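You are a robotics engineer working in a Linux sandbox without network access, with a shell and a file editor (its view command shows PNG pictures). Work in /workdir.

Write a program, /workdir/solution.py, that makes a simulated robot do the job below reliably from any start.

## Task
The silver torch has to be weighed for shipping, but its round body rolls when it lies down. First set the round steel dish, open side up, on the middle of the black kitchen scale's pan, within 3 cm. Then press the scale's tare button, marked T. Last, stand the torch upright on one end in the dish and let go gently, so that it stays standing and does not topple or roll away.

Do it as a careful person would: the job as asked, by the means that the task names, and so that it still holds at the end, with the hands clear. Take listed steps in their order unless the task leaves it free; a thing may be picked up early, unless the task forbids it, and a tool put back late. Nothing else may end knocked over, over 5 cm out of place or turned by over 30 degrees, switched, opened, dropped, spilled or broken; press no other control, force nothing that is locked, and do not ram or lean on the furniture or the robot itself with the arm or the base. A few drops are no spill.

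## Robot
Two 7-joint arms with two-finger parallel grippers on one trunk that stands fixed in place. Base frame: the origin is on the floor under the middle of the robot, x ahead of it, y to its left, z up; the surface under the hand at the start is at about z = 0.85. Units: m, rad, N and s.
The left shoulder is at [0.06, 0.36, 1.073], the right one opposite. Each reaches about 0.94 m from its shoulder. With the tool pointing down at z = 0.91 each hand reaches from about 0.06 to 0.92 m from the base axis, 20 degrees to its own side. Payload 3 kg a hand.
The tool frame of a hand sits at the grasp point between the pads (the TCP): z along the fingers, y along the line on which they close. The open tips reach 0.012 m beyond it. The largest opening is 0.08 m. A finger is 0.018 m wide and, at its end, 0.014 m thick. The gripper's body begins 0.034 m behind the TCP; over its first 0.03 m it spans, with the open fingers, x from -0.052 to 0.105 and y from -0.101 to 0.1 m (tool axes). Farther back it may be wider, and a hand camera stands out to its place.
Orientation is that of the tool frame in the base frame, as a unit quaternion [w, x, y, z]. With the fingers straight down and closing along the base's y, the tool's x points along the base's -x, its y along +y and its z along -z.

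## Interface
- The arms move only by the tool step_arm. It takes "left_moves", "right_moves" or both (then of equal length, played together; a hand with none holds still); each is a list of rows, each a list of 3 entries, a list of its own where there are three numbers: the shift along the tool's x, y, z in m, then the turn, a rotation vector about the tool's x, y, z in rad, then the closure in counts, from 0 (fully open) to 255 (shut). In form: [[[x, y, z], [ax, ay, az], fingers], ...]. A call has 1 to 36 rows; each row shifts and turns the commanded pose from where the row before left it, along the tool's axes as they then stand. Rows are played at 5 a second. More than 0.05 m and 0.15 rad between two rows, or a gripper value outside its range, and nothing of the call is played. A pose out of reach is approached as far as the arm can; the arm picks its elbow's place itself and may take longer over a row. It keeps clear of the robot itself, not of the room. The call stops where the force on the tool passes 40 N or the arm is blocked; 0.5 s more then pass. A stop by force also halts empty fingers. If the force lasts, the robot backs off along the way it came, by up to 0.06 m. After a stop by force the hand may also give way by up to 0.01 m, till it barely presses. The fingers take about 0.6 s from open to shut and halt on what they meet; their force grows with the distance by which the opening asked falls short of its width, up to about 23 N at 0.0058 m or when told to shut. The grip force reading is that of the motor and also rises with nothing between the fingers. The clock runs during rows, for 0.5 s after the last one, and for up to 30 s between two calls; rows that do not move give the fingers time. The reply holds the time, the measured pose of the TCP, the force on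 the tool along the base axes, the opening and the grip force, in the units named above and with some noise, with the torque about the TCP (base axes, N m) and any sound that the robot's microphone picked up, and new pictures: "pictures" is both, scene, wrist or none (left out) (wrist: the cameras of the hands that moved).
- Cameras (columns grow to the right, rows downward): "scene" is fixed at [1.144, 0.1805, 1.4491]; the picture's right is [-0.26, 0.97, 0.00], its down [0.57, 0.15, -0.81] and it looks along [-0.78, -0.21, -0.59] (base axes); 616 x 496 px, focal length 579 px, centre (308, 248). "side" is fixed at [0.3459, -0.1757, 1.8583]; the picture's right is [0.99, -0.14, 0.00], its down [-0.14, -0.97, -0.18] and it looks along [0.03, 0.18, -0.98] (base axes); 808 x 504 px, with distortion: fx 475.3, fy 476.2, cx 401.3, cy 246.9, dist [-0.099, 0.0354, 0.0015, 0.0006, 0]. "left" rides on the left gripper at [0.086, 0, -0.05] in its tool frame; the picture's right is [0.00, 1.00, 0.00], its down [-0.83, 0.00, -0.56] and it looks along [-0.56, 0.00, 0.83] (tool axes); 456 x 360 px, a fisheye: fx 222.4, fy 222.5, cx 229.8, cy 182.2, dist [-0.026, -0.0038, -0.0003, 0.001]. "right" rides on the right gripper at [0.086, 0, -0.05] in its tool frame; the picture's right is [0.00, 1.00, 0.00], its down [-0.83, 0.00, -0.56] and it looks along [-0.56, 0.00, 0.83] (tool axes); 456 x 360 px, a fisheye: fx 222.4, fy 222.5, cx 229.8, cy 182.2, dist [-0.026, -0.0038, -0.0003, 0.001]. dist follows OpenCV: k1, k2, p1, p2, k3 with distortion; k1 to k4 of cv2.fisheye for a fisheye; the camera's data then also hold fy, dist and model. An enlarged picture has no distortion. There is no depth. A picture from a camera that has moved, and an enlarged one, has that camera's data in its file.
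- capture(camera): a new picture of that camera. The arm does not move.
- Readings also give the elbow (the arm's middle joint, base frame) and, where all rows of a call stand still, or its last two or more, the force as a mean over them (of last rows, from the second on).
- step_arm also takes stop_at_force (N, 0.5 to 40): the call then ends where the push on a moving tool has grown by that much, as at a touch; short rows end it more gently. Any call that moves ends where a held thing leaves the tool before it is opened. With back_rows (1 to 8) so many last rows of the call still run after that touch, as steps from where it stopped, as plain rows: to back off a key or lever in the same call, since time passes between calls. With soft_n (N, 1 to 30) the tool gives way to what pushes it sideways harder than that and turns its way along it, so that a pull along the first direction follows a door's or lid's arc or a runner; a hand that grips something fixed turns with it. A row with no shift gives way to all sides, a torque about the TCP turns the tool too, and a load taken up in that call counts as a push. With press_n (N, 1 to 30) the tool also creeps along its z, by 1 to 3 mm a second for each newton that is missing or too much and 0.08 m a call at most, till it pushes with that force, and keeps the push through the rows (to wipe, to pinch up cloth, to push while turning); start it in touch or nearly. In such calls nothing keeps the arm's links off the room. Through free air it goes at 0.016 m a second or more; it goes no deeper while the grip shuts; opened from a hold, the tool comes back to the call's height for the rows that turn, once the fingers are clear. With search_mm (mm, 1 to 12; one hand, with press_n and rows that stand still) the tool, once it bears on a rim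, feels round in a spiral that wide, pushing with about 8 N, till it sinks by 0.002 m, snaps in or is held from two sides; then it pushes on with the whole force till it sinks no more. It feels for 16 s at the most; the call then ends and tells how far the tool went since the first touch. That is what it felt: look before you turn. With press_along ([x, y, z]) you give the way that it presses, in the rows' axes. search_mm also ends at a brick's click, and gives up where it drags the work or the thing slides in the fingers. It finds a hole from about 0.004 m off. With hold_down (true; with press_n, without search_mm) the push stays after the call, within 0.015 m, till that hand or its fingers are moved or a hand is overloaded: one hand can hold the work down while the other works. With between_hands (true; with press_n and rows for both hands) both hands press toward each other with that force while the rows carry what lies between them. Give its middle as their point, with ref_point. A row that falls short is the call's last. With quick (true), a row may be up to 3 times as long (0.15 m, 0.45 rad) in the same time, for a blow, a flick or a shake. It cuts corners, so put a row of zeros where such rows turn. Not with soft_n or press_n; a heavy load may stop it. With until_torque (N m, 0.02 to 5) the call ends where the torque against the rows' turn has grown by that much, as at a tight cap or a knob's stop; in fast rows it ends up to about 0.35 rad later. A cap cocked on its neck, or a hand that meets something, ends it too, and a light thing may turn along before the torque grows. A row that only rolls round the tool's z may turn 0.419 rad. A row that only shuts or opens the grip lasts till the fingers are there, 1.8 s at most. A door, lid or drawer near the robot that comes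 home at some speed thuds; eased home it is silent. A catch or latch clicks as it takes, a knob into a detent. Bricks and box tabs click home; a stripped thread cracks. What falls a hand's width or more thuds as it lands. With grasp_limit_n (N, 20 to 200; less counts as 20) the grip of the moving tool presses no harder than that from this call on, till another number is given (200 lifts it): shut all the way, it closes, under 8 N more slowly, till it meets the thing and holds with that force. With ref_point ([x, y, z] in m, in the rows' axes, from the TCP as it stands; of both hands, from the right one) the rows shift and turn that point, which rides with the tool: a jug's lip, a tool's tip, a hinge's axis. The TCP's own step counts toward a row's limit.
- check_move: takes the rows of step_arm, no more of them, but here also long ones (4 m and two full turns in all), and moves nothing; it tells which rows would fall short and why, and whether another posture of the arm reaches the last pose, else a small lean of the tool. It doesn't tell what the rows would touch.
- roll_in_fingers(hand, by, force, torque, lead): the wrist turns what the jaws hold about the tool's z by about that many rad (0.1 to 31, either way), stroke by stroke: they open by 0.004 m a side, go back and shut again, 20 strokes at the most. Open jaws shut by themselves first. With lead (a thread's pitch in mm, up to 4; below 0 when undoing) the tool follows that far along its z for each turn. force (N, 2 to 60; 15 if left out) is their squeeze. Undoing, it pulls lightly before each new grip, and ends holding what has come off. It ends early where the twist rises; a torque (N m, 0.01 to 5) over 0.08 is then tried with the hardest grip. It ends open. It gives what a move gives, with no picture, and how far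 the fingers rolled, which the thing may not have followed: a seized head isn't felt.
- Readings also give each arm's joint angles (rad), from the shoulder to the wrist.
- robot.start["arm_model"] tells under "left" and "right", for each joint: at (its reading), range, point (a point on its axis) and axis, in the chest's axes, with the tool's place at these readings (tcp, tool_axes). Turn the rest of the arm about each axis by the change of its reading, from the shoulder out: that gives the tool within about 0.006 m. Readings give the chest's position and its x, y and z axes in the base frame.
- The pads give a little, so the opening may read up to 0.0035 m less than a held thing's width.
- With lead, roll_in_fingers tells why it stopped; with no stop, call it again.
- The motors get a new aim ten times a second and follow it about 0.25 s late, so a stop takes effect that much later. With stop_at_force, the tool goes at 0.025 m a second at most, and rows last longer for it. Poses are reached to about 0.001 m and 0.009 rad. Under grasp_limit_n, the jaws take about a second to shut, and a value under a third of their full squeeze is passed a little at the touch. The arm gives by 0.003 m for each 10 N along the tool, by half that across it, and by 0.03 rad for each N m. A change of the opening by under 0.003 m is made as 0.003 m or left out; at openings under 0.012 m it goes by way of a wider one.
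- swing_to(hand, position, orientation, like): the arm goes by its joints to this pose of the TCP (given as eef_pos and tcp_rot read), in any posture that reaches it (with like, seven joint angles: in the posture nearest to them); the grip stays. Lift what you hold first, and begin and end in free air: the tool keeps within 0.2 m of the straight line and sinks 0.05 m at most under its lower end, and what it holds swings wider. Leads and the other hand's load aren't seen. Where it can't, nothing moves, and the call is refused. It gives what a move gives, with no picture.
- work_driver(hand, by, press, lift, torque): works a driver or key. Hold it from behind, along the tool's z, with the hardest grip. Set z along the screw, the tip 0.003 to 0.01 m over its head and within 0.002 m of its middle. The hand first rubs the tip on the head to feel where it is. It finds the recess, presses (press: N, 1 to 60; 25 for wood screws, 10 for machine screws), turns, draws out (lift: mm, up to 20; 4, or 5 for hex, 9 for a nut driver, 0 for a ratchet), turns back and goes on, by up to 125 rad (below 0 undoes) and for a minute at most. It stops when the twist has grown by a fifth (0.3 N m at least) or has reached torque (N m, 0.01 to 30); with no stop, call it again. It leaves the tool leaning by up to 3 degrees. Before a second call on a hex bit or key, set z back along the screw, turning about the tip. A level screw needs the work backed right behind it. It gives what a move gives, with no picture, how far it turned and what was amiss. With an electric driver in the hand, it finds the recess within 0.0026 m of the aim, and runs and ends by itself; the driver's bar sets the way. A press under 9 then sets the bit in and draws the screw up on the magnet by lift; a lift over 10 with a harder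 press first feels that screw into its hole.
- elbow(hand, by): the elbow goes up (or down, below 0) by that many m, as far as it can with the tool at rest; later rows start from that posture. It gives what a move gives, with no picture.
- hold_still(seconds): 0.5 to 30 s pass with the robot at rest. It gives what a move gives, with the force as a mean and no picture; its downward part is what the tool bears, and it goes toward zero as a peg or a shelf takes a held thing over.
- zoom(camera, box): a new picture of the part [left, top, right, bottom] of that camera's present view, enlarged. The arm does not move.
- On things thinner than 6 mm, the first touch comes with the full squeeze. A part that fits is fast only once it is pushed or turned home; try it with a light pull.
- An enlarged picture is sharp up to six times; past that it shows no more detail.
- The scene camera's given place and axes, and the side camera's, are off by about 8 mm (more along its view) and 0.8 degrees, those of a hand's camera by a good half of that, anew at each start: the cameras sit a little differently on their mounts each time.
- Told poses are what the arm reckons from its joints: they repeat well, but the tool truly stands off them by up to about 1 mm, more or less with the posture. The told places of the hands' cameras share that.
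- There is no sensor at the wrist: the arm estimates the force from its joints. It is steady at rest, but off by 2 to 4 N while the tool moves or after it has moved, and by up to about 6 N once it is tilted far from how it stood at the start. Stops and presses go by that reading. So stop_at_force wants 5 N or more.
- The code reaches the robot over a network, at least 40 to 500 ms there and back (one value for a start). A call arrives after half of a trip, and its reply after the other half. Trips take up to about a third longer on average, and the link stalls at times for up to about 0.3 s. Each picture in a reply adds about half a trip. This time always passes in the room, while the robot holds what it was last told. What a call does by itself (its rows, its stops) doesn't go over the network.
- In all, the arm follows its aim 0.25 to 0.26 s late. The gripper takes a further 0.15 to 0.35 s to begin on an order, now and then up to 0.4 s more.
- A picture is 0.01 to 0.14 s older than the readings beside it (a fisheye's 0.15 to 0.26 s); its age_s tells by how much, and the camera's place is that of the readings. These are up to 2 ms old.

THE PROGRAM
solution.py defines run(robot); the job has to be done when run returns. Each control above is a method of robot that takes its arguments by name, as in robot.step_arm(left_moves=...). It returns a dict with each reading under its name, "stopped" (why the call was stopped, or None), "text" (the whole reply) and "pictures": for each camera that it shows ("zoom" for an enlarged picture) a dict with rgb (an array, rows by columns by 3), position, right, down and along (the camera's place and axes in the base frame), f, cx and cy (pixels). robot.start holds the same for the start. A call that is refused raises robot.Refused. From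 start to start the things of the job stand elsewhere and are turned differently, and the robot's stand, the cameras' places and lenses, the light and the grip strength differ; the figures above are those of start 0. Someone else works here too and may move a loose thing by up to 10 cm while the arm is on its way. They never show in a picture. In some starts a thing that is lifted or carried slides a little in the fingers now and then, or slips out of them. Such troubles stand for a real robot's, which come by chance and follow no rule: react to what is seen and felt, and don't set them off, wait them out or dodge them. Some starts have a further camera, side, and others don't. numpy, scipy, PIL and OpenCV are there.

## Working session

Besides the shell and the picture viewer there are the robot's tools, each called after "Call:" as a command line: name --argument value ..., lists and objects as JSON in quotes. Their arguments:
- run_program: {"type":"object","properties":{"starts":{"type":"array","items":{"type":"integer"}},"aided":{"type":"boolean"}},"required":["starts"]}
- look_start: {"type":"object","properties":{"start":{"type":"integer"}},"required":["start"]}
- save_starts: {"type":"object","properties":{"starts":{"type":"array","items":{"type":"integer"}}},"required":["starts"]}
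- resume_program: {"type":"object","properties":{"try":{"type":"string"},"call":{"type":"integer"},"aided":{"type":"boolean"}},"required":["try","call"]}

Start 0 reads:
time_s: 0.0
left_eef_pos: [0.4784, 0.2823, 1.0823]
left_tcp_rot: [0.0, 0.0, 1.0, 0.0]
left_ft_force: [0.0, 0.0, 0.0]
left_ft_torque: [0.0, 0.0, 0.0]
left_width: 0.0799
left_grasp_force: 0.0
left_joint angles: [0.072, -0.382, 0.105, 2.44, 0.044, 1.082, 0.147]
left_elbow: [0.0179, 0.354, 1.3971]
right_eef_pos: [0.5287, -0.1724, 1.0917]
right_tcp_rot: [0.0, 0.0, 1.0, 0.0]
right_ft_force: [0.0, 0.0, 0.0]
right_ft_torque: [0.0, 0.0, 0.0]
right_width: 0.0799
right_grasp_force: 0.0
right_joint angles: [0.279, -0.143, 0.098, 2.178, 0.016, 1.105, 0.37]
right_elbow: [0.093, -0.342, 1.397]
chest position: [0.0002, -0.0002, 1.073]
chest axes: [[1.0, -0.0002, 0.0], [0.0002, 1.0, 0.0], [0.0, 0.0, 1.0]]
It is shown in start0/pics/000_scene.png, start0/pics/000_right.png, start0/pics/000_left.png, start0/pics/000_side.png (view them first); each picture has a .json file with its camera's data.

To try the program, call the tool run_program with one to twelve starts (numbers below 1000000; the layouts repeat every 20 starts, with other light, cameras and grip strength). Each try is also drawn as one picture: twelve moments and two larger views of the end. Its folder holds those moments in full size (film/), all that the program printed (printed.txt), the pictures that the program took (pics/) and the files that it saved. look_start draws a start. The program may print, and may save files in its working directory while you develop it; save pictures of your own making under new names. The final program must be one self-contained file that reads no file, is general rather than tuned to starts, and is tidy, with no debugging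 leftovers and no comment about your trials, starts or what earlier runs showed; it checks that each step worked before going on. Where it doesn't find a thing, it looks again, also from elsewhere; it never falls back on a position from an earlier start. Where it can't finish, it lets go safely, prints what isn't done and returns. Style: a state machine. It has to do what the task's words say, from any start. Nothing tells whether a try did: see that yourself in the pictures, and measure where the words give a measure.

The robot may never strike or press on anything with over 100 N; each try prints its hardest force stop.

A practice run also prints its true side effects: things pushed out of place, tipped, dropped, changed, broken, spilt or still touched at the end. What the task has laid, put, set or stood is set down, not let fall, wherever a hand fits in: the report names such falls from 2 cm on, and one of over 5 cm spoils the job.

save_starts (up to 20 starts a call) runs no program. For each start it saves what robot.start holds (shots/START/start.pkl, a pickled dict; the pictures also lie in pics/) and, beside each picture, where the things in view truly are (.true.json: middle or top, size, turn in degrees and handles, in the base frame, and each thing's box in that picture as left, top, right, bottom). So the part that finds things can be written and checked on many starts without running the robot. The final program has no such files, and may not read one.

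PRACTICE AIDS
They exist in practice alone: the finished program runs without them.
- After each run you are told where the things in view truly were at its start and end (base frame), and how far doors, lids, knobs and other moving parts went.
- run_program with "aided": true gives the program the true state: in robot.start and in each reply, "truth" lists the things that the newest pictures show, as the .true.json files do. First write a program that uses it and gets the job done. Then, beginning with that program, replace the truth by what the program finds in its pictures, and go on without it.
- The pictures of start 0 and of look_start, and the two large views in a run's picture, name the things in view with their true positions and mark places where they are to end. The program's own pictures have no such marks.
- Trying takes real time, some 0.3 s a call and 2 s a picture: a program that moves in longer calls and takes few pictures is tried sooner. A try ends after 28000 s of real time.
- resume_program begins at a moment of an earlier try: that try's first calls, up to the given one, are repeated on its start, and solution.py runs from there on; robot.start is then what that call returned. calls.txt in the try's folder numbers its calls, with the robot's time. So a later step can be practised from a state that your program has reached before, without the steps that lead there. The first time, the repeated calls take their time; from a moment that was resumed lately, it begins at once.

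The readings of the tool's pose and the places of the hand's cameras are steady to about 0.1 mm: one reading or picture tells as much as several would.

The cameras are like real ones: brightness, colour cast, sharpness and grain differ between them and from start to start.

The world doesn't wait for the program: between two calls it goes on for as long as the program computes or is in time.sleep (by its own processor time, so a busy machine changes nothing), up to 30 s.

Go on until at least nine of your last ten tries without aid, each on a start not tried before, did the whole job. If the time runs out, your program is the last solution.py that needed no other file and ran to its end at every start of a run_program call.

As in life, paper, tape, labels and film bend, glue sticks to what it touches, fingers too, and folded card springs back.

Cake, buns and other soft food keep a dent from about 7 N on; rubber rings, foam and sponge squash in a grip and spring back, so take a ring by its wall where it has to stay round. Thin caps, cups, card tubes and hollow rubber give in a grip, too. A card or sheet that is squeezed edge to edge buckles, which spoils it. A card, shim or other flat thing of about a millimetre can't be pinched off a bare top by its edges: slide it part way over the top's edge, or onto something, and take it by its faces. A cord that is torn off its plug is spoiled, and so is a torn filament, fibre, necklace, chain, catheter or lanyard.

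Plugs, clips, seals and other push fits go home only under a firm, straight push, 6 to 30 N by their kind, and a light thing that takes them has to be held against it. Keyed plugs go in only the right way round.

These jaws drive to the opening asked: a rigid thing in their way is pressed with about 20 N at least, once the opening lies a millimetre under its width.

```bash
cd /workdir; ls -laR . | head -50; cat start0/pics/*.json; nproc; python3 -c "import cv2, scipy, numpy, sys; print(cv2.__version__, scipy.__version__, numpy.__version__, sys.version)"; pip list 2>/dev/null
```

```text
.:
total 16
drwxr-xr-x  4 agent agent 4096 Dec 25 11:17 .
drwxr-xr-x 22 root  root  4096 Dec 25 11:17 ..
drwxr-xr-x  2 agent agent 4096 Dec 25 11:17 pics
drwxr-xr-x  3 agent agent 4096 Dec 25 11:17 start0

./pics:
total 8
drwxr-xr-x 2 agent agent 4096 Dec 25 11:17 .
drwxr-xr-x 4 agent agent 4096 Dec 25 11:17 ..

./start0:
total 12
drwxr-xr-x 3 agent agent 4096 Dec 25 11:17 .
drwxr-xr-x 4 agent agent 4096 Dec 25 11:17 ..
drwxr-xr-x 2 agent agent 4096 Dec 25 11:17 pics

./start0/pics:
total 1620
drwxr-xr-x 2 agent agent   4096 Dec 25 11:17 .
drwxr-xr-x 3 agent agent   4096 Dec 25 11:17 ..
-rw-r--r-- 1 agent agent    272 Jan  1  1970 000_left.json
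-rw-r--r-- 1 agent agent 279811 Jan  1  1970 000_left.png
-rw-r--r-- 1 agent agent    269 Jan  1  1970 000_right.json
-rw-r--r-- 1 agent agent 257174 Jan  1  1970 000_right.png
-rw-r--r-- 1 agent agent    196 Jan  1  1970 000_scene.json
-rw-r--r-- 1 agent agent 526000 Jan  1  1970 000_scene.png
-rw-r--r-- 1 agent agent    274 Jan  1  1970 000_side.json
-rw-r--r-- 1 agent agent 564790 Jan  1  1970 000_side.png
{"position": [0.3917, 0.2824, 1.1329], "right": [-0.0011, 1.0, -0.0002], "down": [0.8265, 0.0011, 0.5629], "along": [0.5629, 0.0005, -0.8265], "f": 222.4, "cx": 229.8, "cy": 182.2, "fy": 222.5, "dist": [-0.026, -0.0038, -0.0003, 0.001], "model": "fisheye", "age_s": 0.246}{"position": [0.4425, -0.1735, 1.1424], "right": [-0.0005, 1.0, 0.0007], "down": [0.8269, 0.0, 0.5623], "along": [0.5623, 0.0008, -0.8269], "f": 222.4, "cx": 229.8, "cy": 182.2, "fy": 222.5, "dist": [-0.026, -0.0038, -0.0003, 0.001], "model": "fisheye", "age_s": 0.191}{"position": [1.144, 0.1805, 1.4491], "right": [-0.2573, 0.9663, 0.0], "down": [0.5733, 0.1527, -0.805], "along": [-0.7779, -0.2072, -0.5932], "f": 578.8, "cx": 308.0, "cy": 248.0, "age_s": 0.112}{"position": [0.3459, -0.1757, 1.8583], "right": [0.9904, -0.1381, 0.0], "down": [-0.1357, -0.9735, -0.1838], "along": [0.0254, 0.182, -0.983], "f": 475.3, "cx": 401.3, "cy": 246.9, "fy": 476.2, "dist": [-0.099, 0.0354, 0.0015, 0.0006, 0], "model": "radial", "age_s": 0.117}2
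4.12.0 1.16.1 2.3.5 3.13.15 (main, Aug  5 2026, 12:25:43) [GCC 15.3.0]
```

View /workdir/start0/pics/000_scene.png

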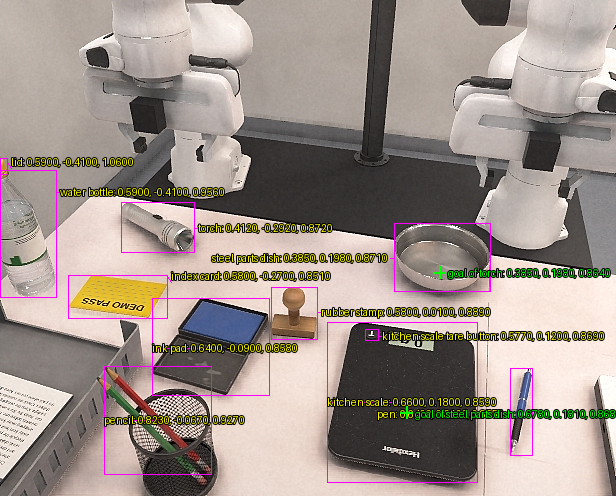

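View /workdir/start0/pics/000_side.png

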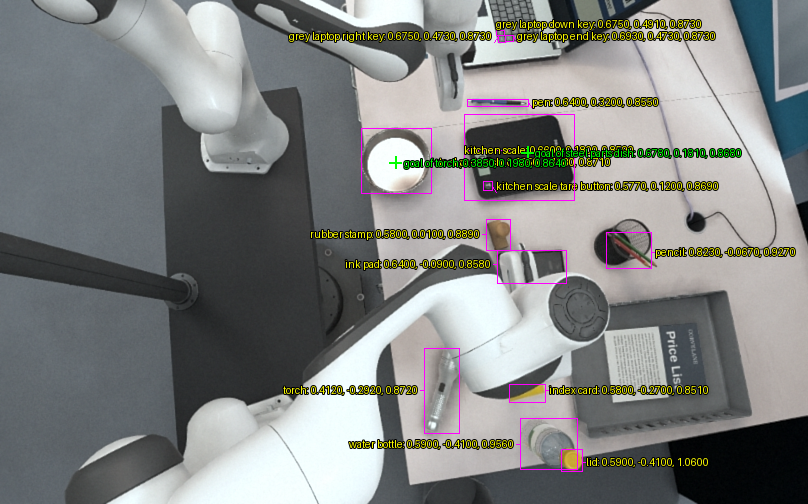

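View /workdir/start0/pics/000_left.png

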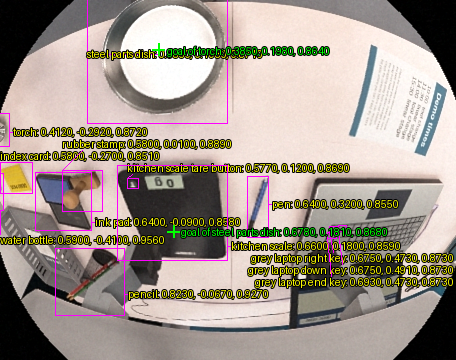

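View /workdir/start0/pics/000_right.png

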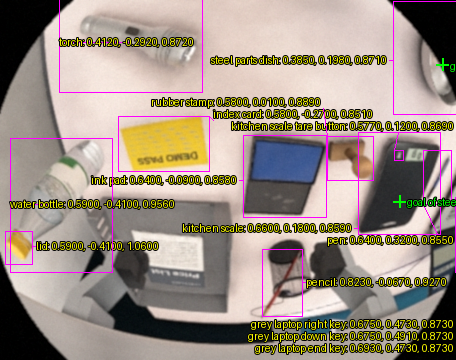

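Call:
save_starts --starts '[0,1,2,3,4,5,6,7,8,9,10,11,12,13,14,15,16,17,18,19]'

```text
shots/0: start.pkl, pics/000_scene.true.json, pics/000_right.true.json, pics/000_left.true.json, pics/000_side.true.json
shots/1: start.pkl, pics/000_scene.true.json, pics/000_right.true.json, pics/000_left.true.json, pics/000_side.true.json
shots/2: start.pkl, pics/000_scene.true.json, pics/000_right.true.json, pics/000_left.true.json, pics/000_side.true.json
shots/3: start.pkl, pics/000_scene.true.json, pics/000_right.true.json, pics/000_left.true.json, pics/000_side.true.json
shots/4: start.pkl, pics/000_scene.true.json, pics/000_right.true.json, pics/000_left.true.json, pics/000_side.true.json
shots/5: start.pkl, pics/000_scene.true.json, pics/000_right.true.json, pics/000_left.true.json, pics/000_side.true.json
shots/6: start.pkl, pics/000_scene.true.json, pics/000_right.true.json, pics/000_left.true.json, pics/000_side.true.json
shots/7: start.pkl, pics/000_scene.true.json, pics/000_right.true.json, pics/000_left.true.json, pics/000_side.true.json
shots/8: start.pkl, pics/000_scene.true.json, pics/000_right.true.json, pics/000_left.true.json, pics/000_side.true.json
shots/9: start.pkl, pics/000_scene.true.json, pics/000_right.true.json, pics/000_left.true.json, pics/000_side.true.json
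shots/10: start.pkl, pics/000_scene.true.json, pics/000_right.true.json, pics/000_left.true.json, pics/000_side.true.json
shots/11: start.pkl, pics/000_scene.true.json, pics/000_right.true.json, pics/000_left.true.json, pics/000_side.true.json
shots/12: start.pkl, pics/000_scene.true.json, pics/000_right.true.json, pics/000_left.true.json, pics/000_side.true.json
shots/13: start.pkl, pics/000_scene.true.json, pics/000_right.true.json, pics/000_left.true.json, pics/000_side.true.json
shots/14: start.pkl, pics/000_scene.true.json, pics/000_right.true.json, pics/000_left.true.json, pics/000_side.true.json
shots/15: start.pkl, pics/000_scene.true.json, pics/000_right.true.json, pics/000_left.true.json, pics/000_side.true.json
shots/16: start.pkl, pics/000_scene.true.json, pics/000_right.true.json, pics/000_left.true.json, pics/000_side.true.json
shots/17: start.pkl, pics/000_scene.true.json, pics/000_right.true.json, pics/000_left.true.json, pics/000_side.true.json
shots/18: start.pkl, pics/000_scene.true.json, pics/000_right.true.json, pics/000_left.true.json, pics/000_side.true.json
shots/19: start.pkl, pics/000_scene.true.json, pics/000_right.true.json, pics/000_left.true.json, pics/000_side.true.json
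```

```bash
cd /workdir; mkdir -p dev; cat > dev/summ.py <<'E'
import pickle, json, glob, sys
import numpy as np
def truth(s):
    out={}
    for f in glob.glob(f'/workdir/shots/{s}/pics/*.true.json'):
        for t in json.load(open(f))['things']:
            out.setdefault(t['name'],t)
    return out
if __name__=='__main__':
  for s in map(int,sys.argv[1:]):
    d=pickle.load(open(f'shots/{s}/start.pkl','rb'))
    T=truth(s)
    print(s, list(d['pictures']), d['left_eef_pos'], d['right_eef_pos'], d['chest position'], 'scene',d['pictures']['scene']['position'], d['pictures']['scene']['rgb'].shape)
    for n in ['steel parts dish','parts dish','kitchen scale','kitchen scale pan','kitchen scale tare button','torch']:
        t=T.get(n)
        print('   ',n, {k:v for k,v in t.items() if k in('centre','top','size','yaw','tilt','foot_top_z')} if t else None)
    print('    others:',[n for n in T if n not in ['steel parts dish','parts dish','kitchen scale','kitchen scale pan','kitchen scale tare button','torch'] and 'key' not in n])
E
python3 dev/summ.py $(seq 0 19)
```

```text
0 ['scene', 'right', 'left', 'side'] [0.4784, 0.2823, 1.0823] [0.5287, -0.1724, 1.0917] [0.0002, -0.0002, 1.073] scene [1.144  0.1805 1.4491] (496, 616, 3)
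    steel parts dish {'centre': [0.385, 0.198, 0.871], 'size': [0.15, 0.146, 0.042], 'yaw': 73.0, 'tilt': 0, 'foot_top_z': [0.85, 0.892]}
    parts dish {'top': [0.385, 0.198, 0.864], 'size': [0.094, 0.094], 'yaw': 73.0}
    kitchen scale {'centre': [0.66, 0.18, 0.859], 'size': [0.17, 0.22, 0.018], 'yaw': -87.0, 'tilt': 0, 'foot_top_z': [0.85, 0.868]}
    kitchen scale pan {'top': [0.678, 0.181, 0.868], 'size': [0.146, 0.14], 'yaw': -87.0}
    kitchen scale tare button {'centre': [0.577, 0.12, 0.869]}
    torch {'centre': [0.412, -0.292, 0.872], 'size': [0.167, 0.044, 0.044], 'yaw': 64.0, 'tilt': 0, 'foot_top_z': [0.85, 0.894]}
    others: ['lid', 'index card', 'ink pad', 'pen', 'rubber stamp', 'water bottle', 'pencil']
1 ['scene', 'right', 'left', 'side'] [0.5357, 0.3092, 1.1636] [0.5027, -0.1945, 1.1449] [-0.0001, -0.0001, 1.073] scene [ 0.8592 -0.5337  1.5632] (496, 616, 3)
    steel parts dish {'centre': [0.408, 0.068, 0.871], 'size': [0.15, 0.146, 0.042], 'yaw': 135.0, 'tilt': 0, 'foot_top_z': [0.85, 0.892]}
    parts dish {'top': [0.408, 0.068, 0.864], 'size': [0.094, 0.094], 'yaw': 135.0}
    kitchen scale {'centre': [0.66, 0.18, 0.859], 'size': [0.17, 0.22, 0.018], 'yaw': -87.0, 'tilt': 0, 'foot_top_z': [0.85, 0.868]}
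    kitchen scale pan {'top': [0.678, 0.181, 0.868], 'size': [0.146, 0.14], 'yaw': -87.0}
    kitchen scale tare button {'centre': [0.577, 0.12, 0.869]}
    torch {'centre': [0.411, -0.248, 0.872], 'size': [0.167, 0.044, 0.044], 'yaw': -174.0, 'tilt': 0, 'foot_top_z': [0.85, 0.894]}
    others: ['lid', 'water bottle', 'index card', 'pen', 'ink pad', 'rubber stamp']
2 ['scene', 'right', 'left', 'side'] [0.4895, 0.3995, 1.1142] [0.6056, -0.1564, 1.1519] [0.0002, -0.0001, 1.0732] scene [ 0.9472 -0.0323  1.6909] (496, 616, 3)
    steel parts dish {'centre': [0.442, 0.217, 0.871], 'size': [0.15, 0.146, 0.042], 'yaw': 60.0, 'tilt': 0, 'foot_top_z': [0.85, 0.892]}
    parts dish {'top': [0.442, 0.217, 0.864], 'size': [0.094, 0.094], 'yaw': 60.0}
    kitchen scale None
    kitchen scale pan {'top': [0.728, 0.131, 0.868], 'size': [0.146, 0.14], 'yaw': -87.0}
    kitchen scale tare button {'centre': [0.627, 0.07, 0.869]}
    torch {'centre': [0.461, -0.023, 0.872], 'size': [0.167, 0.044, 0.044], 'yaw': 176.0, 'tilt': 0, 'foot_top_z': [0.85, 0.894]}
    others: ['demo flyer', 'rubber stamp', 'ink pad', 'lid', 'index card', 'pen']
3 ['scene', 'right', 'left', 'side'] [0.5834, 0.2539, 1.1277] [0.523, -0.1765, 1.1635] [0.0001, -0.0002, 1.0729] scene [1.0412 0.0967 1.538 ] (496, 616, 3)
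    steel parts dish {'centre': [0.4, 0.069, 0.871], 'size': [0.15, 0.146, 0.042], 'yaw': -140.0, 'tilt': 0, 'foot_top_z': [0.85, 0.892]}
    parts dish {'top': [0.4, 0.069, 0.864], 'size': [0.094, 0.094], 'yaw': -140.0}
    kitchen scale {'centre': [0.66, 0.13, 0.859], 'size': [0.17, 0.22, 0.018], 'yaw': -87.0, 'tilt': 0, 'foot_top_z': [0.85, 0.868]}
    kitchen scale pan {'top': [0.678, 0.131, 0.868], 'size': [0.146, 0.14], 'yaw': -87.0}
    kitchen scale tare button {'centre': [0.577, 0.07, 0.869]}
    torch {'centre': [0.445, -0.109, 0.872], 'size': [0.167, 0.044, 0.044], 'yaw': 173.0, 'tilt': 0, 'foot_top_z': [0.85, 0.894]}
    others: ['pen', 'lid', 'rubber stamp', 'ink pad']
4 ['scene', 'right', 'left', 'side'] [0.51, 0.3367, 1.0946] [0.6458, -0.2225, 1.1668] [-0.0002, 0.0, 1.073] scene [1.0004 0.4728 1.5256] (496, 616, 3)
    steel parts dish {'centre': [0.457, 0.1, 0.871], 'size': [0.15, 0.146, 0.042], 'yaw': -131.0, 'tilt': 0, 'foot_top_z': [0.85, 0.892]}
    parts dish {'top': [0.457, 0.1, 0.864], 'size': [0.094, 0.094], 'yaw': -131.0}
    kitchen scale {'centre': [0.71, 0.18, 0.859], 'size': [0.17, 0.22, 0.018], 'yaw': -87.0, 'tilt': 0, 'foot_top_z': [0.85, 0.868]}
    kitchen scale pan {'top': [0.728, 0.181, 0.868], 'size': [0.146, 0.14], 'yaw': -87.0}
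    kitchen scale tare button {'centre': [0.627, 0.12, 0.869]}
    torch {'centre': [0.483, -0.161, 0.872], 'size': [0.167, 0.044, 0.044], 'yaw': -2.0, 'tilt': 0, 'foot_top_z': [0.85, 0.894]}
    others: ['lid', 'water bottle', 'pen', 'index card', 'demo flyer', 'ink pad']
5 ['scene', 'right', 'left', 'side'] [0.3969, 0.3853, 1.1223] [0.6321, -0.0454, 1.1248] [-0.0, -0.0001, 1.073] scene [ 0.5647 -0.6116  1.4544] (496, 616, 3)
    steel parts dish {'centre': [0.418, 0.325, 0.871], 'size': [0.15, 0.146, 0.042], 'yaw': -55.0, 'tilt': 0, 'foot_top_z': [0.85, 0.892]}
    parts dish {'top': [0.418, 0.325, 0.864], 'size': [0.094, 0.094], 'yaw': -55.0}
    kitchen scale {'centre': [0.66, 0.18, 0.859], 'size': [0.17, 0.22, 0.018], 'yaw': -87.0, 'tilt': 0, 'foot_top_z': [0.85, 0.868]}
    kitchen scale pan {'top': [0.678, 0.181, 0.868], 'size': [0.146, 0.14], 'yaw': -87.0}
    kitchen scale tare button {'centre': [0.577, 0.121, 0.869]}
    torch {'centre': [0.401, -0.07, 0.872], 'size': [0.167, 0.044, 0.044], 'yaw': -22.0, 'tilt': 0, 'foot_top_z': [0.85, 0.894]}
    others: ['rubber stamp', 'ink pad', 'pencil', 'pen pot', 'demo flyer', 'index card', 'pen', 'lid']
6 ['scene', 'right', 'left', 'side'] [0.5656, 0.3203, 1.1425] [0.5189, -0.2353, 1.1724] [0.0, 0.0001, 1.073] scene [ 0.1973 -0.6826  1.4776] (496, 616, 3)
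    steel parts dish {'centre': [0.434, 0.144, 0.871], 'size': [0.15, 0.146, 0.042], 'yaw': -105.0, 'tilt': 0, 'foot_top_z': [0.85, 0.892]}
    parts dish {'top': [0.434, 0.144, 0.864], 'size': [0.094, 0.094], 'yaw': -105.0}
    kitchen scale None
    kitchen scale pan {'top': [0.728, 0.131, 0.868], 'size': [0.146, 0.14], 'yaw': -87.0}
    kitchen scale tare button {'centre': [0.627, 0.07, 0.869]}
    torch {'centre': [0.48, -0.302, 0.872], 'size': [0.167, 0.044, 0.044], 'yaw': 135.0, 'tilt': 0, 'foot_top_z': [0.85, 0.894]}
    others: ['lid', 'pen', 'water bottle', 'index card']
7 ['scene', 'right', 'left', 'side'] [0.5543, 0.3788, 1.1477] [0.5818, -0.1388, 1.1466] [0.0, 0.0, 1.0729] scene [ 0.4169 -0.6023  1.4742] (496, 616, 3)
    steel parts dish {'centre': [0.359, 0.132, 0.871], 'size': [0.15, 0.146, 0.042], 'yaw': 89.0, 'tilt': 0, 'foot_top_z': [0.85, 0.892]}
    parts dish {'top': [0.359, 0.132, 0.864], 'size': [0.094, 0.094], 'yaw': 89.0}
    kitchen scale None
    kitchen scale pan {'top': [0.628, 0.131, 0.868], 'size': [0.146, 0.14], 'yaw': -87.0}
    kitchen scale tare button {'centre': [0.527, 0.07, 0.869]}
    torch {'centre': [0.342, -0.072, 0.872], 'size': [0.167, 0.044, 0.044], 'yaw': -79.0, 'tilt': 0, 'foot_top_z': [0.85, 0.894]}
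    others: ['ink pad', 'rubber stamp', 'pencil']
8 ['scene', 'right', 'left', 'side'] [0.487, 0.346, 1.0899] [0.5575, -0.1037, 1.1292] [-0.0001, -0.0001, 1.0728] scene [1.0848 0.0225 1.5843] (496, 616, 3)
    steel parts dish {'centre': [0.485, 0.277, 0.871], 'size': [0.15, 0.146, 0.042], 'yaw': 96.0, 'tilt': 0, 'foot_top_z': [0.85, 0.892]}
    parts dish {'top': [0.485, 0.277, 0.864], 'size': [0.094, 0.094], 'yaw': 96.0}
    kitchen scale None
    kitchen scale pan {'top': [0.728, 0.131, 0.868], 'size': [0.146, 0.14], 'yaw': -87.0}
    kitchen scale tare button {'centre': [0.627, 0.071, 0.869]}
    torch {'centre': [0.464, 0.007, 0.872], 'size': [0.167, 0.044, 0.044], 'yaw': -160.0, 'tilt': 0, 'foot_top_z': [0.85, 0.894]}
    others: ['rubber stamp', 'demo flyer', 'ink pad', 'pen']
9 ['scene', 'right', 'left', 'side'] [0.5812, 0.2877, 1.1014] [0.5437, -0.1535, 1.1042] [0.0001, 0.0002, 1.0727] scene [0.9195 0.2219 1.6542] (496, 616, 3)
    steel parts dish {'centre': [0.411, 0.05, 0.871], 'size': [0.15, 0.146, 0.042], 'yaw': -173.0, 'tilt': 0, 'foot_top_z': [0.85, 0.892]}
    parts dish {'top': [0.411, 0.05, 0.864], 'size': [0.094, 0.094], 'yaw': -173.0}
    kitchen scale {'centre': [0.66, 0.13, 0.859], 'size': [0.17, 0.22, 0.018], 'yaw': -87.0, 'tilt': 0, 'foot_top_z': [0.85, 0.868]}
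    kitchen scale pan {'top': [0.678, 0.131, 0.868], 'size': [0.146, 0.14], 'yaw': -87.0}
    kitchen scale tare button {'centre': [0.577, 0.07, 0.869]}
    torch {'centre': [0.407, -0.14, 0.872], 'size': [0.167, 0.044, 0.044], 'yaw': 46.0, 'tilt': 0, 'foot_top_z': [0.85, 0.894]}
    others: ['pen', 'rubber stamp', 'ink pad', 'index card']
10 ['scene', 'right', 'left', 'side'] [0.5125, 0.359, 1.1743] [0.5036, -0.1162, 1.1604] [0.0, 0.0001, 1.0729] scene [1.0508 0.0456 1.6387] (496, 616, 3)
    steel parts dish {'centre': [0.404, 0.145, 0.871], 'size': [0.15, 0.146, 0.042], 'yaw': -14.0, 'tilt': 0, 'foot_top_z': [0.85, 0.892]}
    parts dish {'top': [0.404, 0.145, 0.864], 'size': [0.094, 0.094], 'yaw': -14.0}
    kitchen scale None
    kitchen scale pan {'top': [0.678, 0.131, 0.868], 'size': [0.146, 0.14], 'yaw': -87.0}
    kitchen scale tare button {'centre': [0.577, 0.07, 0.869]}
    torch {'centre': [0.403, -0.147, 0.872], 'size': [0.167, 0.044, 0.044], 'yaw': 168.0, 'tilt': 0, 'foot_top_z': [0.85, 0.894]}
    others: ['rubber stamp', 'ink pad', 'pen', 'lid']
11 ['scene', 'right', 'left', 'side'] [0.5069, 0.2722, 1.0858] [0.517, -0.1955, 1.1586] [-0.0, -0.0, 1.073] scene [1.0744 0.3172 1.4086] (496, 616, 3)
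    steel parts dish {'centre': [0.389, 0.084, 0.871], 'size': [0.15, 0.146, 0.042], 'yaw': 90.0, 'tilt': 0, 'foot_top_z': [0.85, 0.892]}
    parts dish {'top': [0.389, 0.084, 0.864], 'size': [0.094, 0.094], 'yaw': 90.0}
    kitchen scale {'centre': [0.66, 0.18, 0.859], 'size': [0.17, 0.22, 0.018], 'yaw': -87.0, 'tilt': 0, 'foot_top_z': [0.85, 0.868]}
    kitchen scale pan {'top': [0.678, 0.181, 0.868], 'size': [0.146, 0.14], 'yaw': -87.0}
    kitchen scale tare button {'centre': [0.577, 0.12, 0.869]}
    torch {'centre': [0.44, -0.209, 0.872], 'size': [0.167, 0.044, 0.044], 'yaw': 77.0, 'tilt': 0, 'foot_top_z': [0.85, 0.894]}
    others: ['lid', 'pen', 'water bottle', 'index card', 'ink pad', 'rubber stamp']
12 ['scene', 'right', 'left', 'side'] [0.5185, 0.2054, 1.1775] [0.6161, -0.2606, 1.134] [-0.0, -0.0, 1.0731] scene [1.0501 0.1704 1.5921] (496, 616, 3)
    steel parts dish {'centre': [0.455, 0.032, 0.871], 'size': [0.15, 0.146, 0.042], 'yaw': -179.0, 'tilt': 0, 'foot_top_z': [0.85, 0.892]}
    parts dish {'top': [0.455, 0.032, 0.864], 'size': [0.094, 0.094], 'yaw': -179.0}
    kitchen scale {'centre': [0.66, 0.18, 0.859], 'size': [0.17, 0.22, 0.018], 'yaw': -87.0, 'tilt': 0, 'foot_top_z': [0.85, 0.868]}
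    kitchen scale pan {'top': [0.678, 0.181, 0.868], 'size': [0.146, 0.14], 'yaw': -87.0}
    kitchen scale tare button {'centre': [0.577, 0.12, 0.869]}
    torch {'centre': [0.397, -0.237, 0.872], 'size': [0.167, 0.044, 0.044], 'yaw': 8.0, 'tilt': 0, 'foot_top_z': [0.85, 0.894]}
    others: ['lid', 'water bottle', 'index card', 'ink pad', 'pencil', 'pen', 'rubber stamp', 'leaflet tray', 'price list booklet']
13 ['scene', 'right', 'left', 'side'] [0.5793, 0.24, 1.1328] [0.5554, -0.1919, 1.1599] [0.0001, 0.0001, 1.0729] scene [ 1.0997 -0.0527  1.4683] (496, 616, 3)
    steel parts dish {'centre': [0.391, 0.077, 0.871], 'size': [0.15, 0.146, 0.042], 'yaw': -112.0, 'tilt': 0, 'foot_top_z': [0.85, 0.892]}
    parts dish {'top': [0.391, 0.077, 0.864], 'size': [0.094, 0.094], 'yaw': -112.0}
    kitchen scale {'centre': [0.66, 0.08, 0.859], 'size': [0.17, 0.22, 0.018], 'yaw': -87.0, 'tilt': 0, 'foot_top_z': [0.85, 0.868]}
    kitchen scale pan {'top': [0.678, 0.081, 0.868], 'size': [0.146, 0.14], 'yaw': -87.0}
    kitchen scale tare button {'centre': [0.577, 0.02, 0.869]}
    torch {'centre': [0.469, -0.224, 0.872], 'size': [0.167, 0.044, 0.044], 'yaw': -71.0, 'tilt': 0, 'foot_top_z': [0.85, 0.894]}
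    others: ['pen', 'rubber stamp', 'ink pad']
14 ['scene', 'right', 'left', 'side'] [0.5363, 0.3443, 1.0949] [0.5937, -0.1579, 1.0897] [-0.0, 0.0, 1.073] scene [ 1.1952 -0.4186  1.4685] (496, 616, 3)
    steel parts dish {'centre': [0.528, 0.193, 0.871], 'size': [0.15, 0.146, 0.042], 'yaw': -175.0, 'tilt': 0, 'foot_top_z': [0.85, 0.892]}
    parts dish {'top': [0.528, 0.193, 0.864], 'size': [0.094, 0.094], 'yaw': -175.0}
    kitchen scale None
    kitchen scale pan {'top': [0.778, 0.131, 0.868], 'size': [0.146, 0.14], 'yaw': -87.0}
    kitchen scale tare button {'centre': [0.677, 0.07, 0.869]}
    torch {'centre': [0.474, -0.276, 0.872], 'size': [0.167, 0.044, 0.044], 'yaw': -133.0, 'tilt': 0, 'foot_top_z': [0.85, 0.894]}
    others: ['rubber stamp', 'ink pad', 'index card', 'demo flyer', 'lid', 'pen']
15 ['scene', 'right', 'left', 'side'] [0.6565, 0.1962, 1.1283] [0.5357, -0.1961, 1.1461] [-0.0001, -0.0, 1.0729] scene [1.1185 0.1024 1.4973] (496, 616, 3)
    steel parts dish {'centre': [0.447, 0.114, 0.871], 'size': [0.15, 0.146, 0.042], 'yaw': -9.0, 'tilt': 0, 'foot_top_z': [0.85, 0.892]}
    parts dish {'top': [0.447, 0.114, 0.864], 'size': [0.094, 0.094], 'yaw': -9.0}
    kitchen scale {'centre': [0.66, 0.08, 0.859], 'size': [0.17, 0.22, 0.018], 'yaw': -87.0, 'tilt': 0, 'foot_top_z': [0.85, 0.868]}
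    kitchen scale pan {'top': [0.678, 0.081, 0.868], 'size': [0.146, 0.14], 'yaw': -87.0}
    kitchen scale tare button {'centre': [0.577, 0.021, 0.869]}
    torch {'centre': [0.418, -0.398, 0.872], 'size': [0.167, 0.044, 0.044], 'yaw': 81.0, 'tilt': 0, 'foot_top_z': [0.85, 0.894]}
    others: ['pen', 'rubber stamp', 'ink pad']
16 ['scene', 'right', 'left', 'side'] [0.4708, 0.3151, 1.1274] [0.5719, -0.1223, 1.1482] [0.0001, 0.0001, 1.073] scene [1.1603 0.0329 1.4787] (496, 616, 3)
    steel parts dish {'centre': [0.365, 0.21, 0.871], 'size': [0.15, 0.146, 0.042], 'yaw': 128.0, 'tilt': 0, 'foot_top_z': [0.85, 0.892]}
    parts dish {'top': [0.365, 0.21, 0.864], 'size': [0.094, 0.094], 'yaw': 128.0}
    kitchen scale {'centre': [0.61, 0.18, 0.859], 'size': [0.17, 0.22, 0.018], 'yaw': -87.0, 'tilt': 0, 'foot_top_z': [0.85, 0.868]}
    kitchen scale pan {'top': [0.628, 0.181, 0.868], 'size': [0.146, 0.14], 'yaw': -87.0}
    kitchen scale tare button {'centre': [0.527, 0.12, 0.869]}
    torch {'centre': [0.379, -0.283, 0.872], 'size': [0.167, 0.044, 0.044], 'yaw': 147.0, 'tilt': 0, 'foot_top_z': [0.85, 0.894]}
    others: ['ink pad', 'pen', 'lid', 'rubber stamp', 'pencil', 'index card', 'pen pot']
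17 ['scene', 'right', 'left', 'side'] [0.6476, 0.194, 1.1123] [0.5877, -0.2419, 1.081] [-0.0, 0.0, 1.073] scene [ 1.0766 -0.3604  1.4724] (496, 616, 3)
    steel parts dish {'centre': [0.363, 0.098, 0.871], 'size': [0.15, 0.146, 0.042], 'yaw': -90.0, 'tilt': 0, 'foot_top_z': [0.85, 0.892]}
    parts dish {'top': [0.363, 0.098, 0.864], 'size': [0.094, 0.094], 'yaw': -90.0}
    kitchen scale {'centre': [0.61, 0.08, 0.859], 'size': [0.17, 0.22, 0.018], 'yaw': -87.0, 'tilt': 0, 'foot_top_z': [0.85, 0.868]}
    kitchen scale pan {'top': [0.628, 0.081, 0.868], 'size': [0.146, 0.14], 'yaw': -87.0}
    kitchen scale tare button {'centre': [0.527, 0.02, 0.869]}
    torch {'centre': [0.341, -0.342, 0.872], 'size': [0.167, 0.044, 0.044], 'yaw': -113.0, 'tilt': 0, 'foot_top_z': [0.85, 0.894]}
    others: ['ink pad', 'pencil', 'rubber stamp', 'pen', 'index card', 'pen pot']
18 ['scene', 'right', 'left', 'side'] [0.4313, 0.293, 1.1643] [0.6585, -0.155, 1.1511] [-0.0001, -0.0001, 1.0729] scene [0.3303 0.7074 1.4555] (496, 616, 3)
    steel parts dish {'centre': [0.405, 0.204, 0.871], 'size': [0.15, 0.146, 0.042], 'yaw': -127.0, 'tilt': 0, 'foot_top_z': [0.85, 0.892]}
    parts dish {'top': [0.405, 0.204, 0.864], 'size': [0.094, 0.094], 'yaw': -127.0}
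    kitchen scale None
    kitchen scale pan {'top': [0.678, 0.131, 0.868], 'size': [0.146, 0.14], 'yaw': -87.0}
    kitchen scale tare button {'centre': [0.577, 0.07, 0.869]}
    torch {'centre': [0.44, -0.09, 0.872], 'size': [0.167, 0.044, 0.044], 'yaw': 78.0, 'tilt': 0, 'foot_top_z': [0.85, 0.894]}
    others: ['pencil', 'ink pad', 'rubber stamp', 'pen pot', 'index card', 'pen', 'water bottle', 'demo flyer', 'leaflet tray']
19 ['scene', 'right', 'left', 'side'] [0.5243, 0.3182, 1.1409] [0.5237, -0.1657, 1.1743] [-0.0, -0.0002, 1.073] scene [ 1.0677 -0.2784  1.6012] (496, 616, 3)
    steel parts dish {'centre': [0.405, 0.205, 0.871], 'size': [0.15, 0.146, 0.042], 'yaw': 101.0, 'tilt': 0, 'foot_top_z': [0.85, 0.892]}
    parts dish {'top': [0.405, 0.205, 0.864], 'size': [0.094, 0.094], 'yaw': 101.0}
    kitchen scale None
    kitchen scale pan {'top': [0.678, 0.131, 0.868], 'size': [0.146, 0.14], 'yaw': -87.0}
    kitchen scale tare button {'centre': [0.577, 0.07, 0.869]}
    torch {'centre': [0.473, -0.37, 0.872], 'size': [0.167, 0.044, 0.044], 'yaw': -103.0, 'tilt': 0, 'foot_top_z': [0.85, 0.894]}
    others: ['pen', 'lid', 'rubber stamp', 'ink pad']
```

```bash
cd /workdir; cat > dev/mont.py <<'E'
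import sys, cv2, numpy as np
def mont(ims, cols, w=None):
    if w: ims=[cv2.resize(i,(w,int(i.shape[0]*w/i.shape[1])),interpolation=cv2.INTER_AREA if w<i.shape[1] else cv2.INTER_CUBIC) for i in ims]
    H=max(i.shape[0] for i in ims); W=max(i.shape[1] for i in ims)
    rows=(len(ims)+cols-1)//cols
    o=np.zeros((rows*H,cols*W,3),np.uint8)
    for k,i in enumerate(ims):
        if i.ndim==2: i=cv2.cvtColor(i,cv2.COLOR_GRAY2BGR)
        o[k//cols*H:k//cols*H+i.shape[0],k%cols*W:k%cols*W+i.shape[1]]=i
    return o
if __name__=='__main__':
    out=sys.argv[1]; cols=int(sys.argv[2]); w=int(sys.argv[3])
    ims=[]
    for f in sys.argv[4:]:
        i=cv2.imread(f)
        if i is None: continue
        ims.append(i)
    cv2.imwrite(out,mont(ims,cols,w))
E
python3 dev/mont.py dev/m1.png 4 500 shots/{0..11}/pics/000_scene.png; python3 dev/mont.py dev/m2.png 4 500 shots/{12..19}/pics/000_scene.png
```

```text
(no output)
```

View /workdir/dev/m1.png

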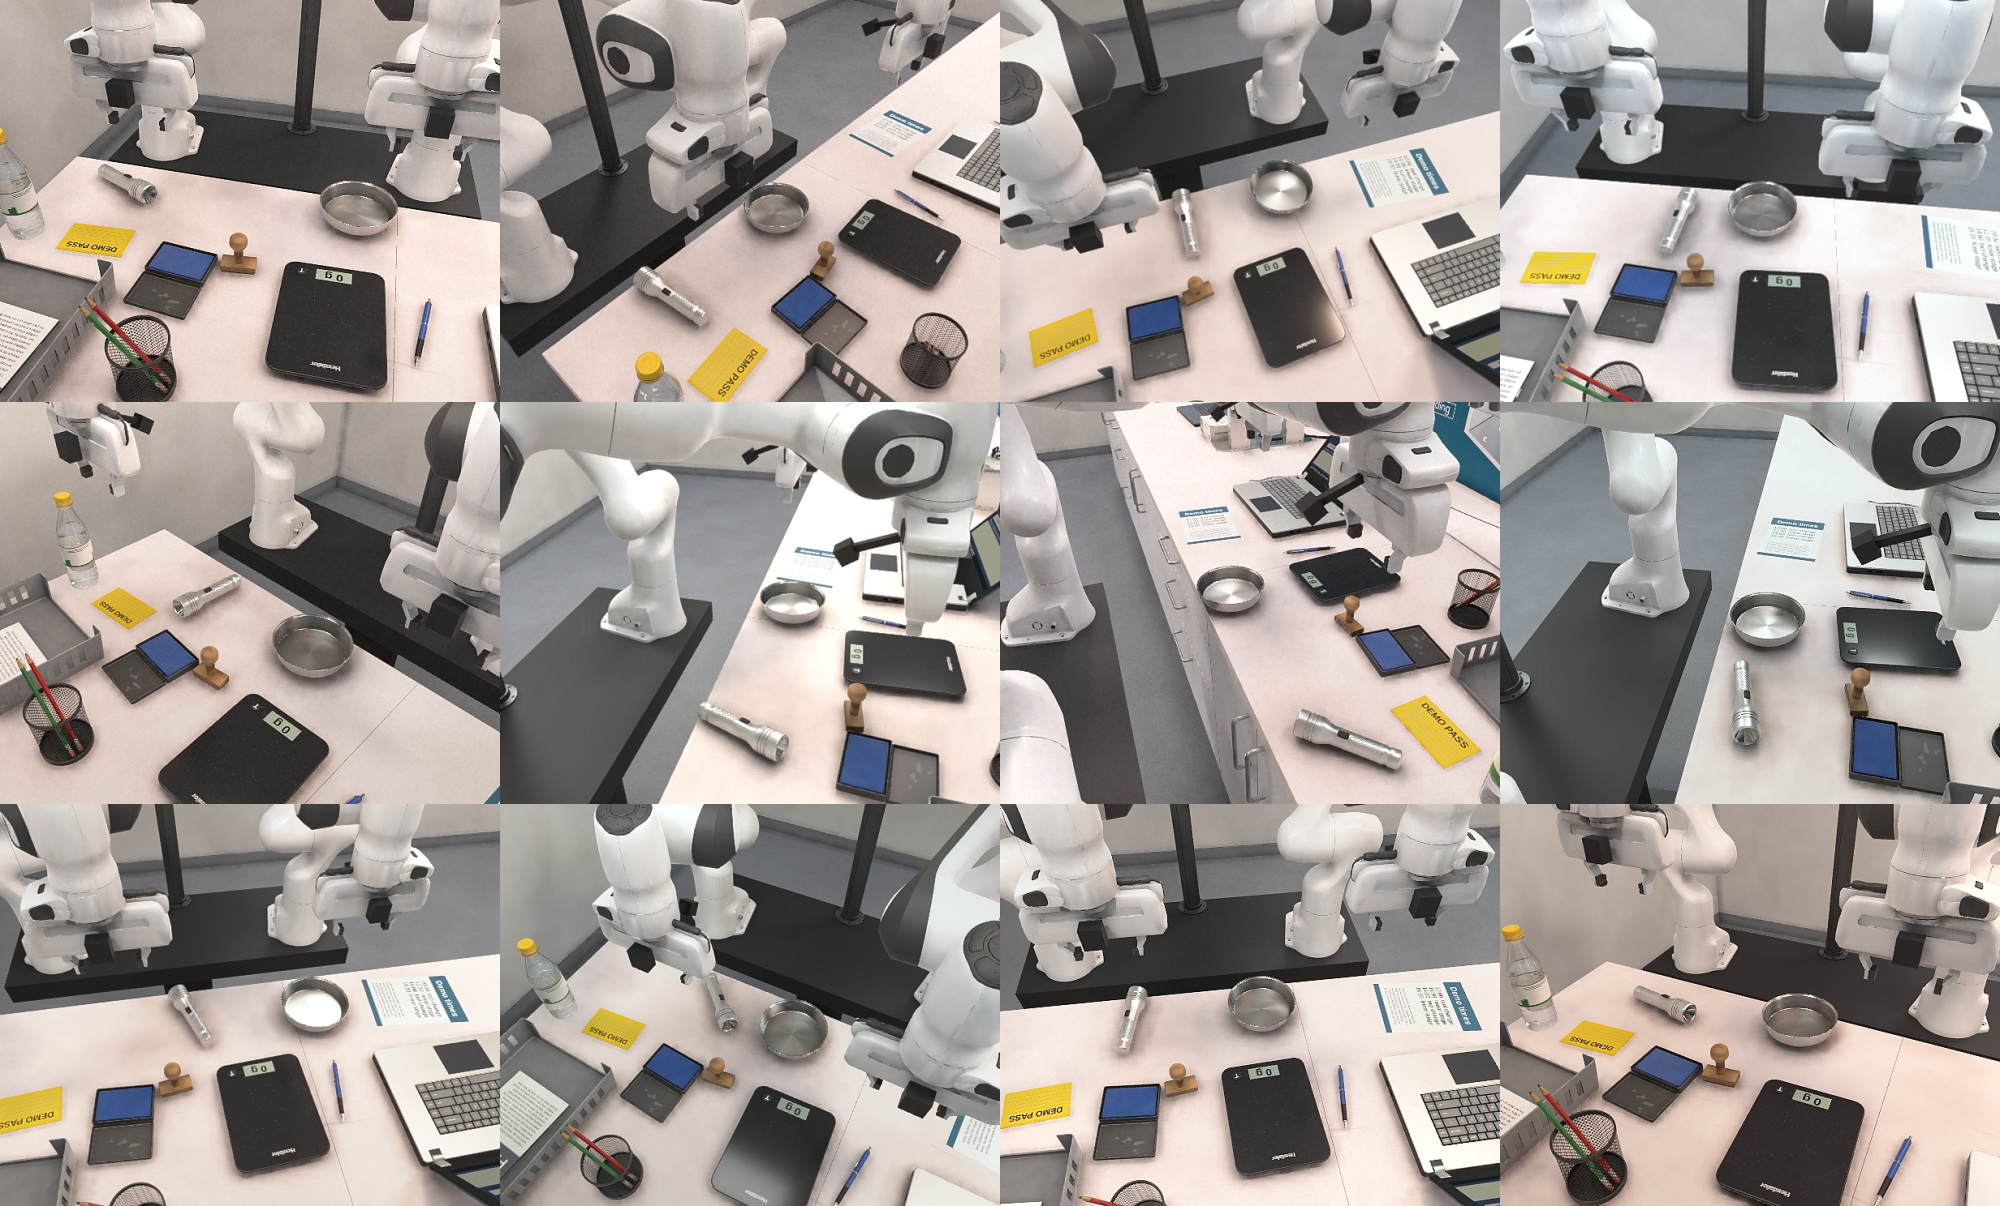

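View /workdir/dev/m2.png

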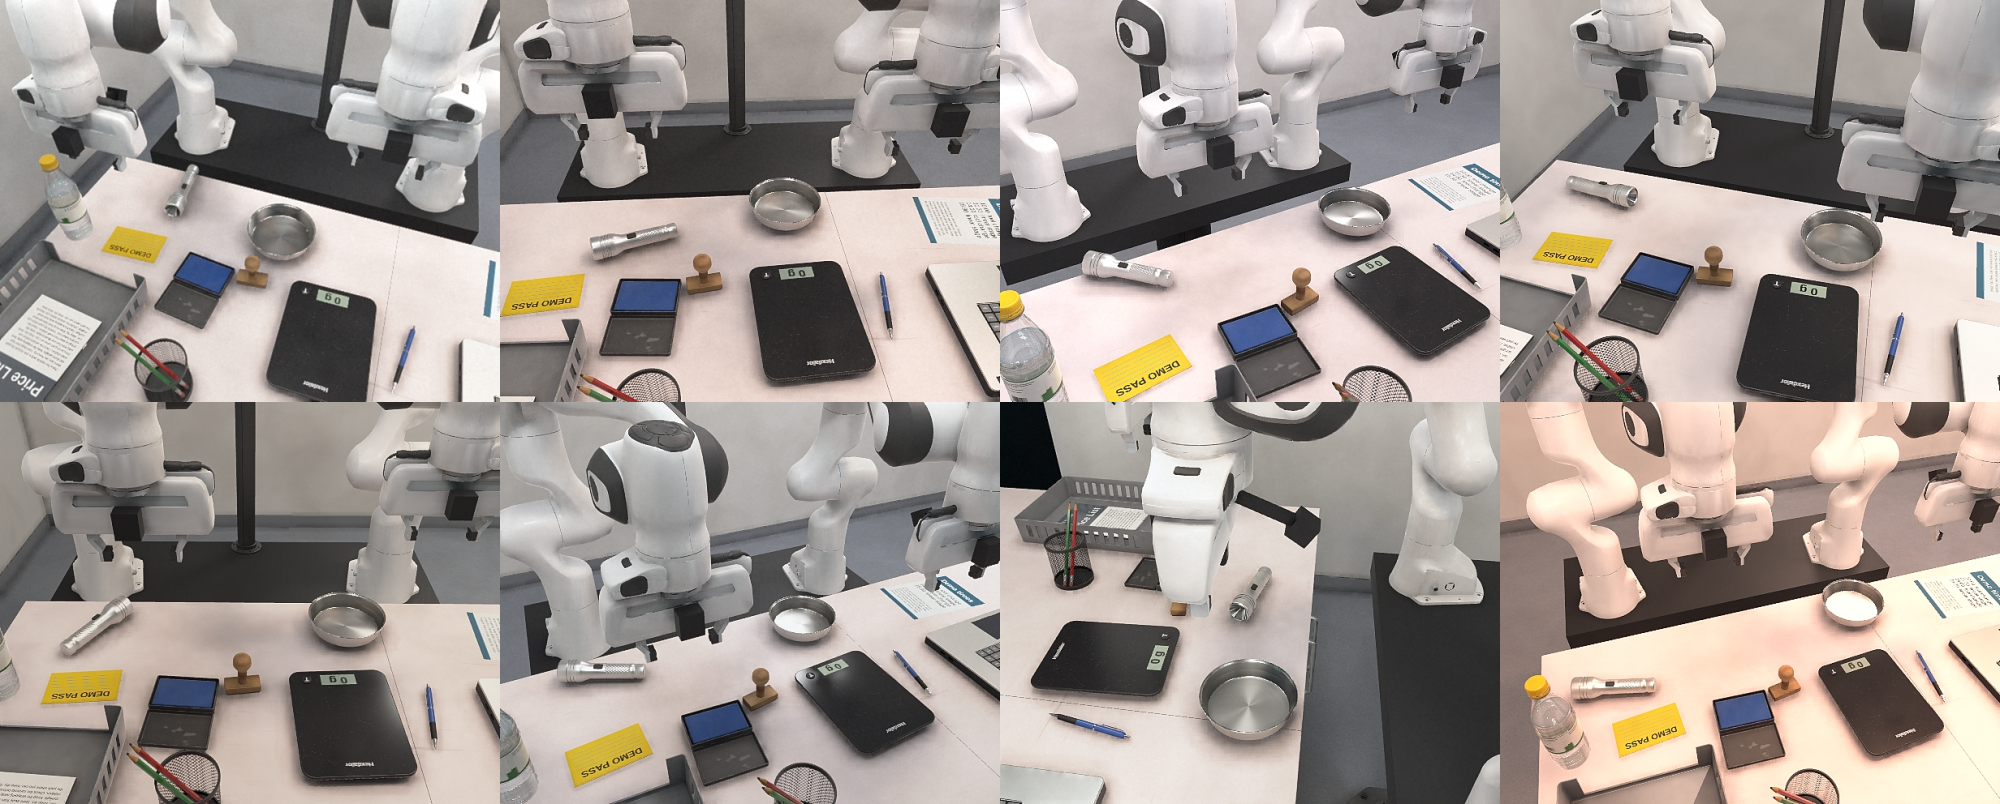

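```bash
cd /workdir; python3 dev/mont.py dev/m1.png 5 400 shots/{0..19}/pics/000_left.png; python3 dev/mont.py dev/m2.png 5 400 shots/{0..19}/pics/000_right.png;  python3 dev/mont.py dev/m3.png 4 500 shots/{0..19}/pics/000_side.png
```

```text
(no output)
```

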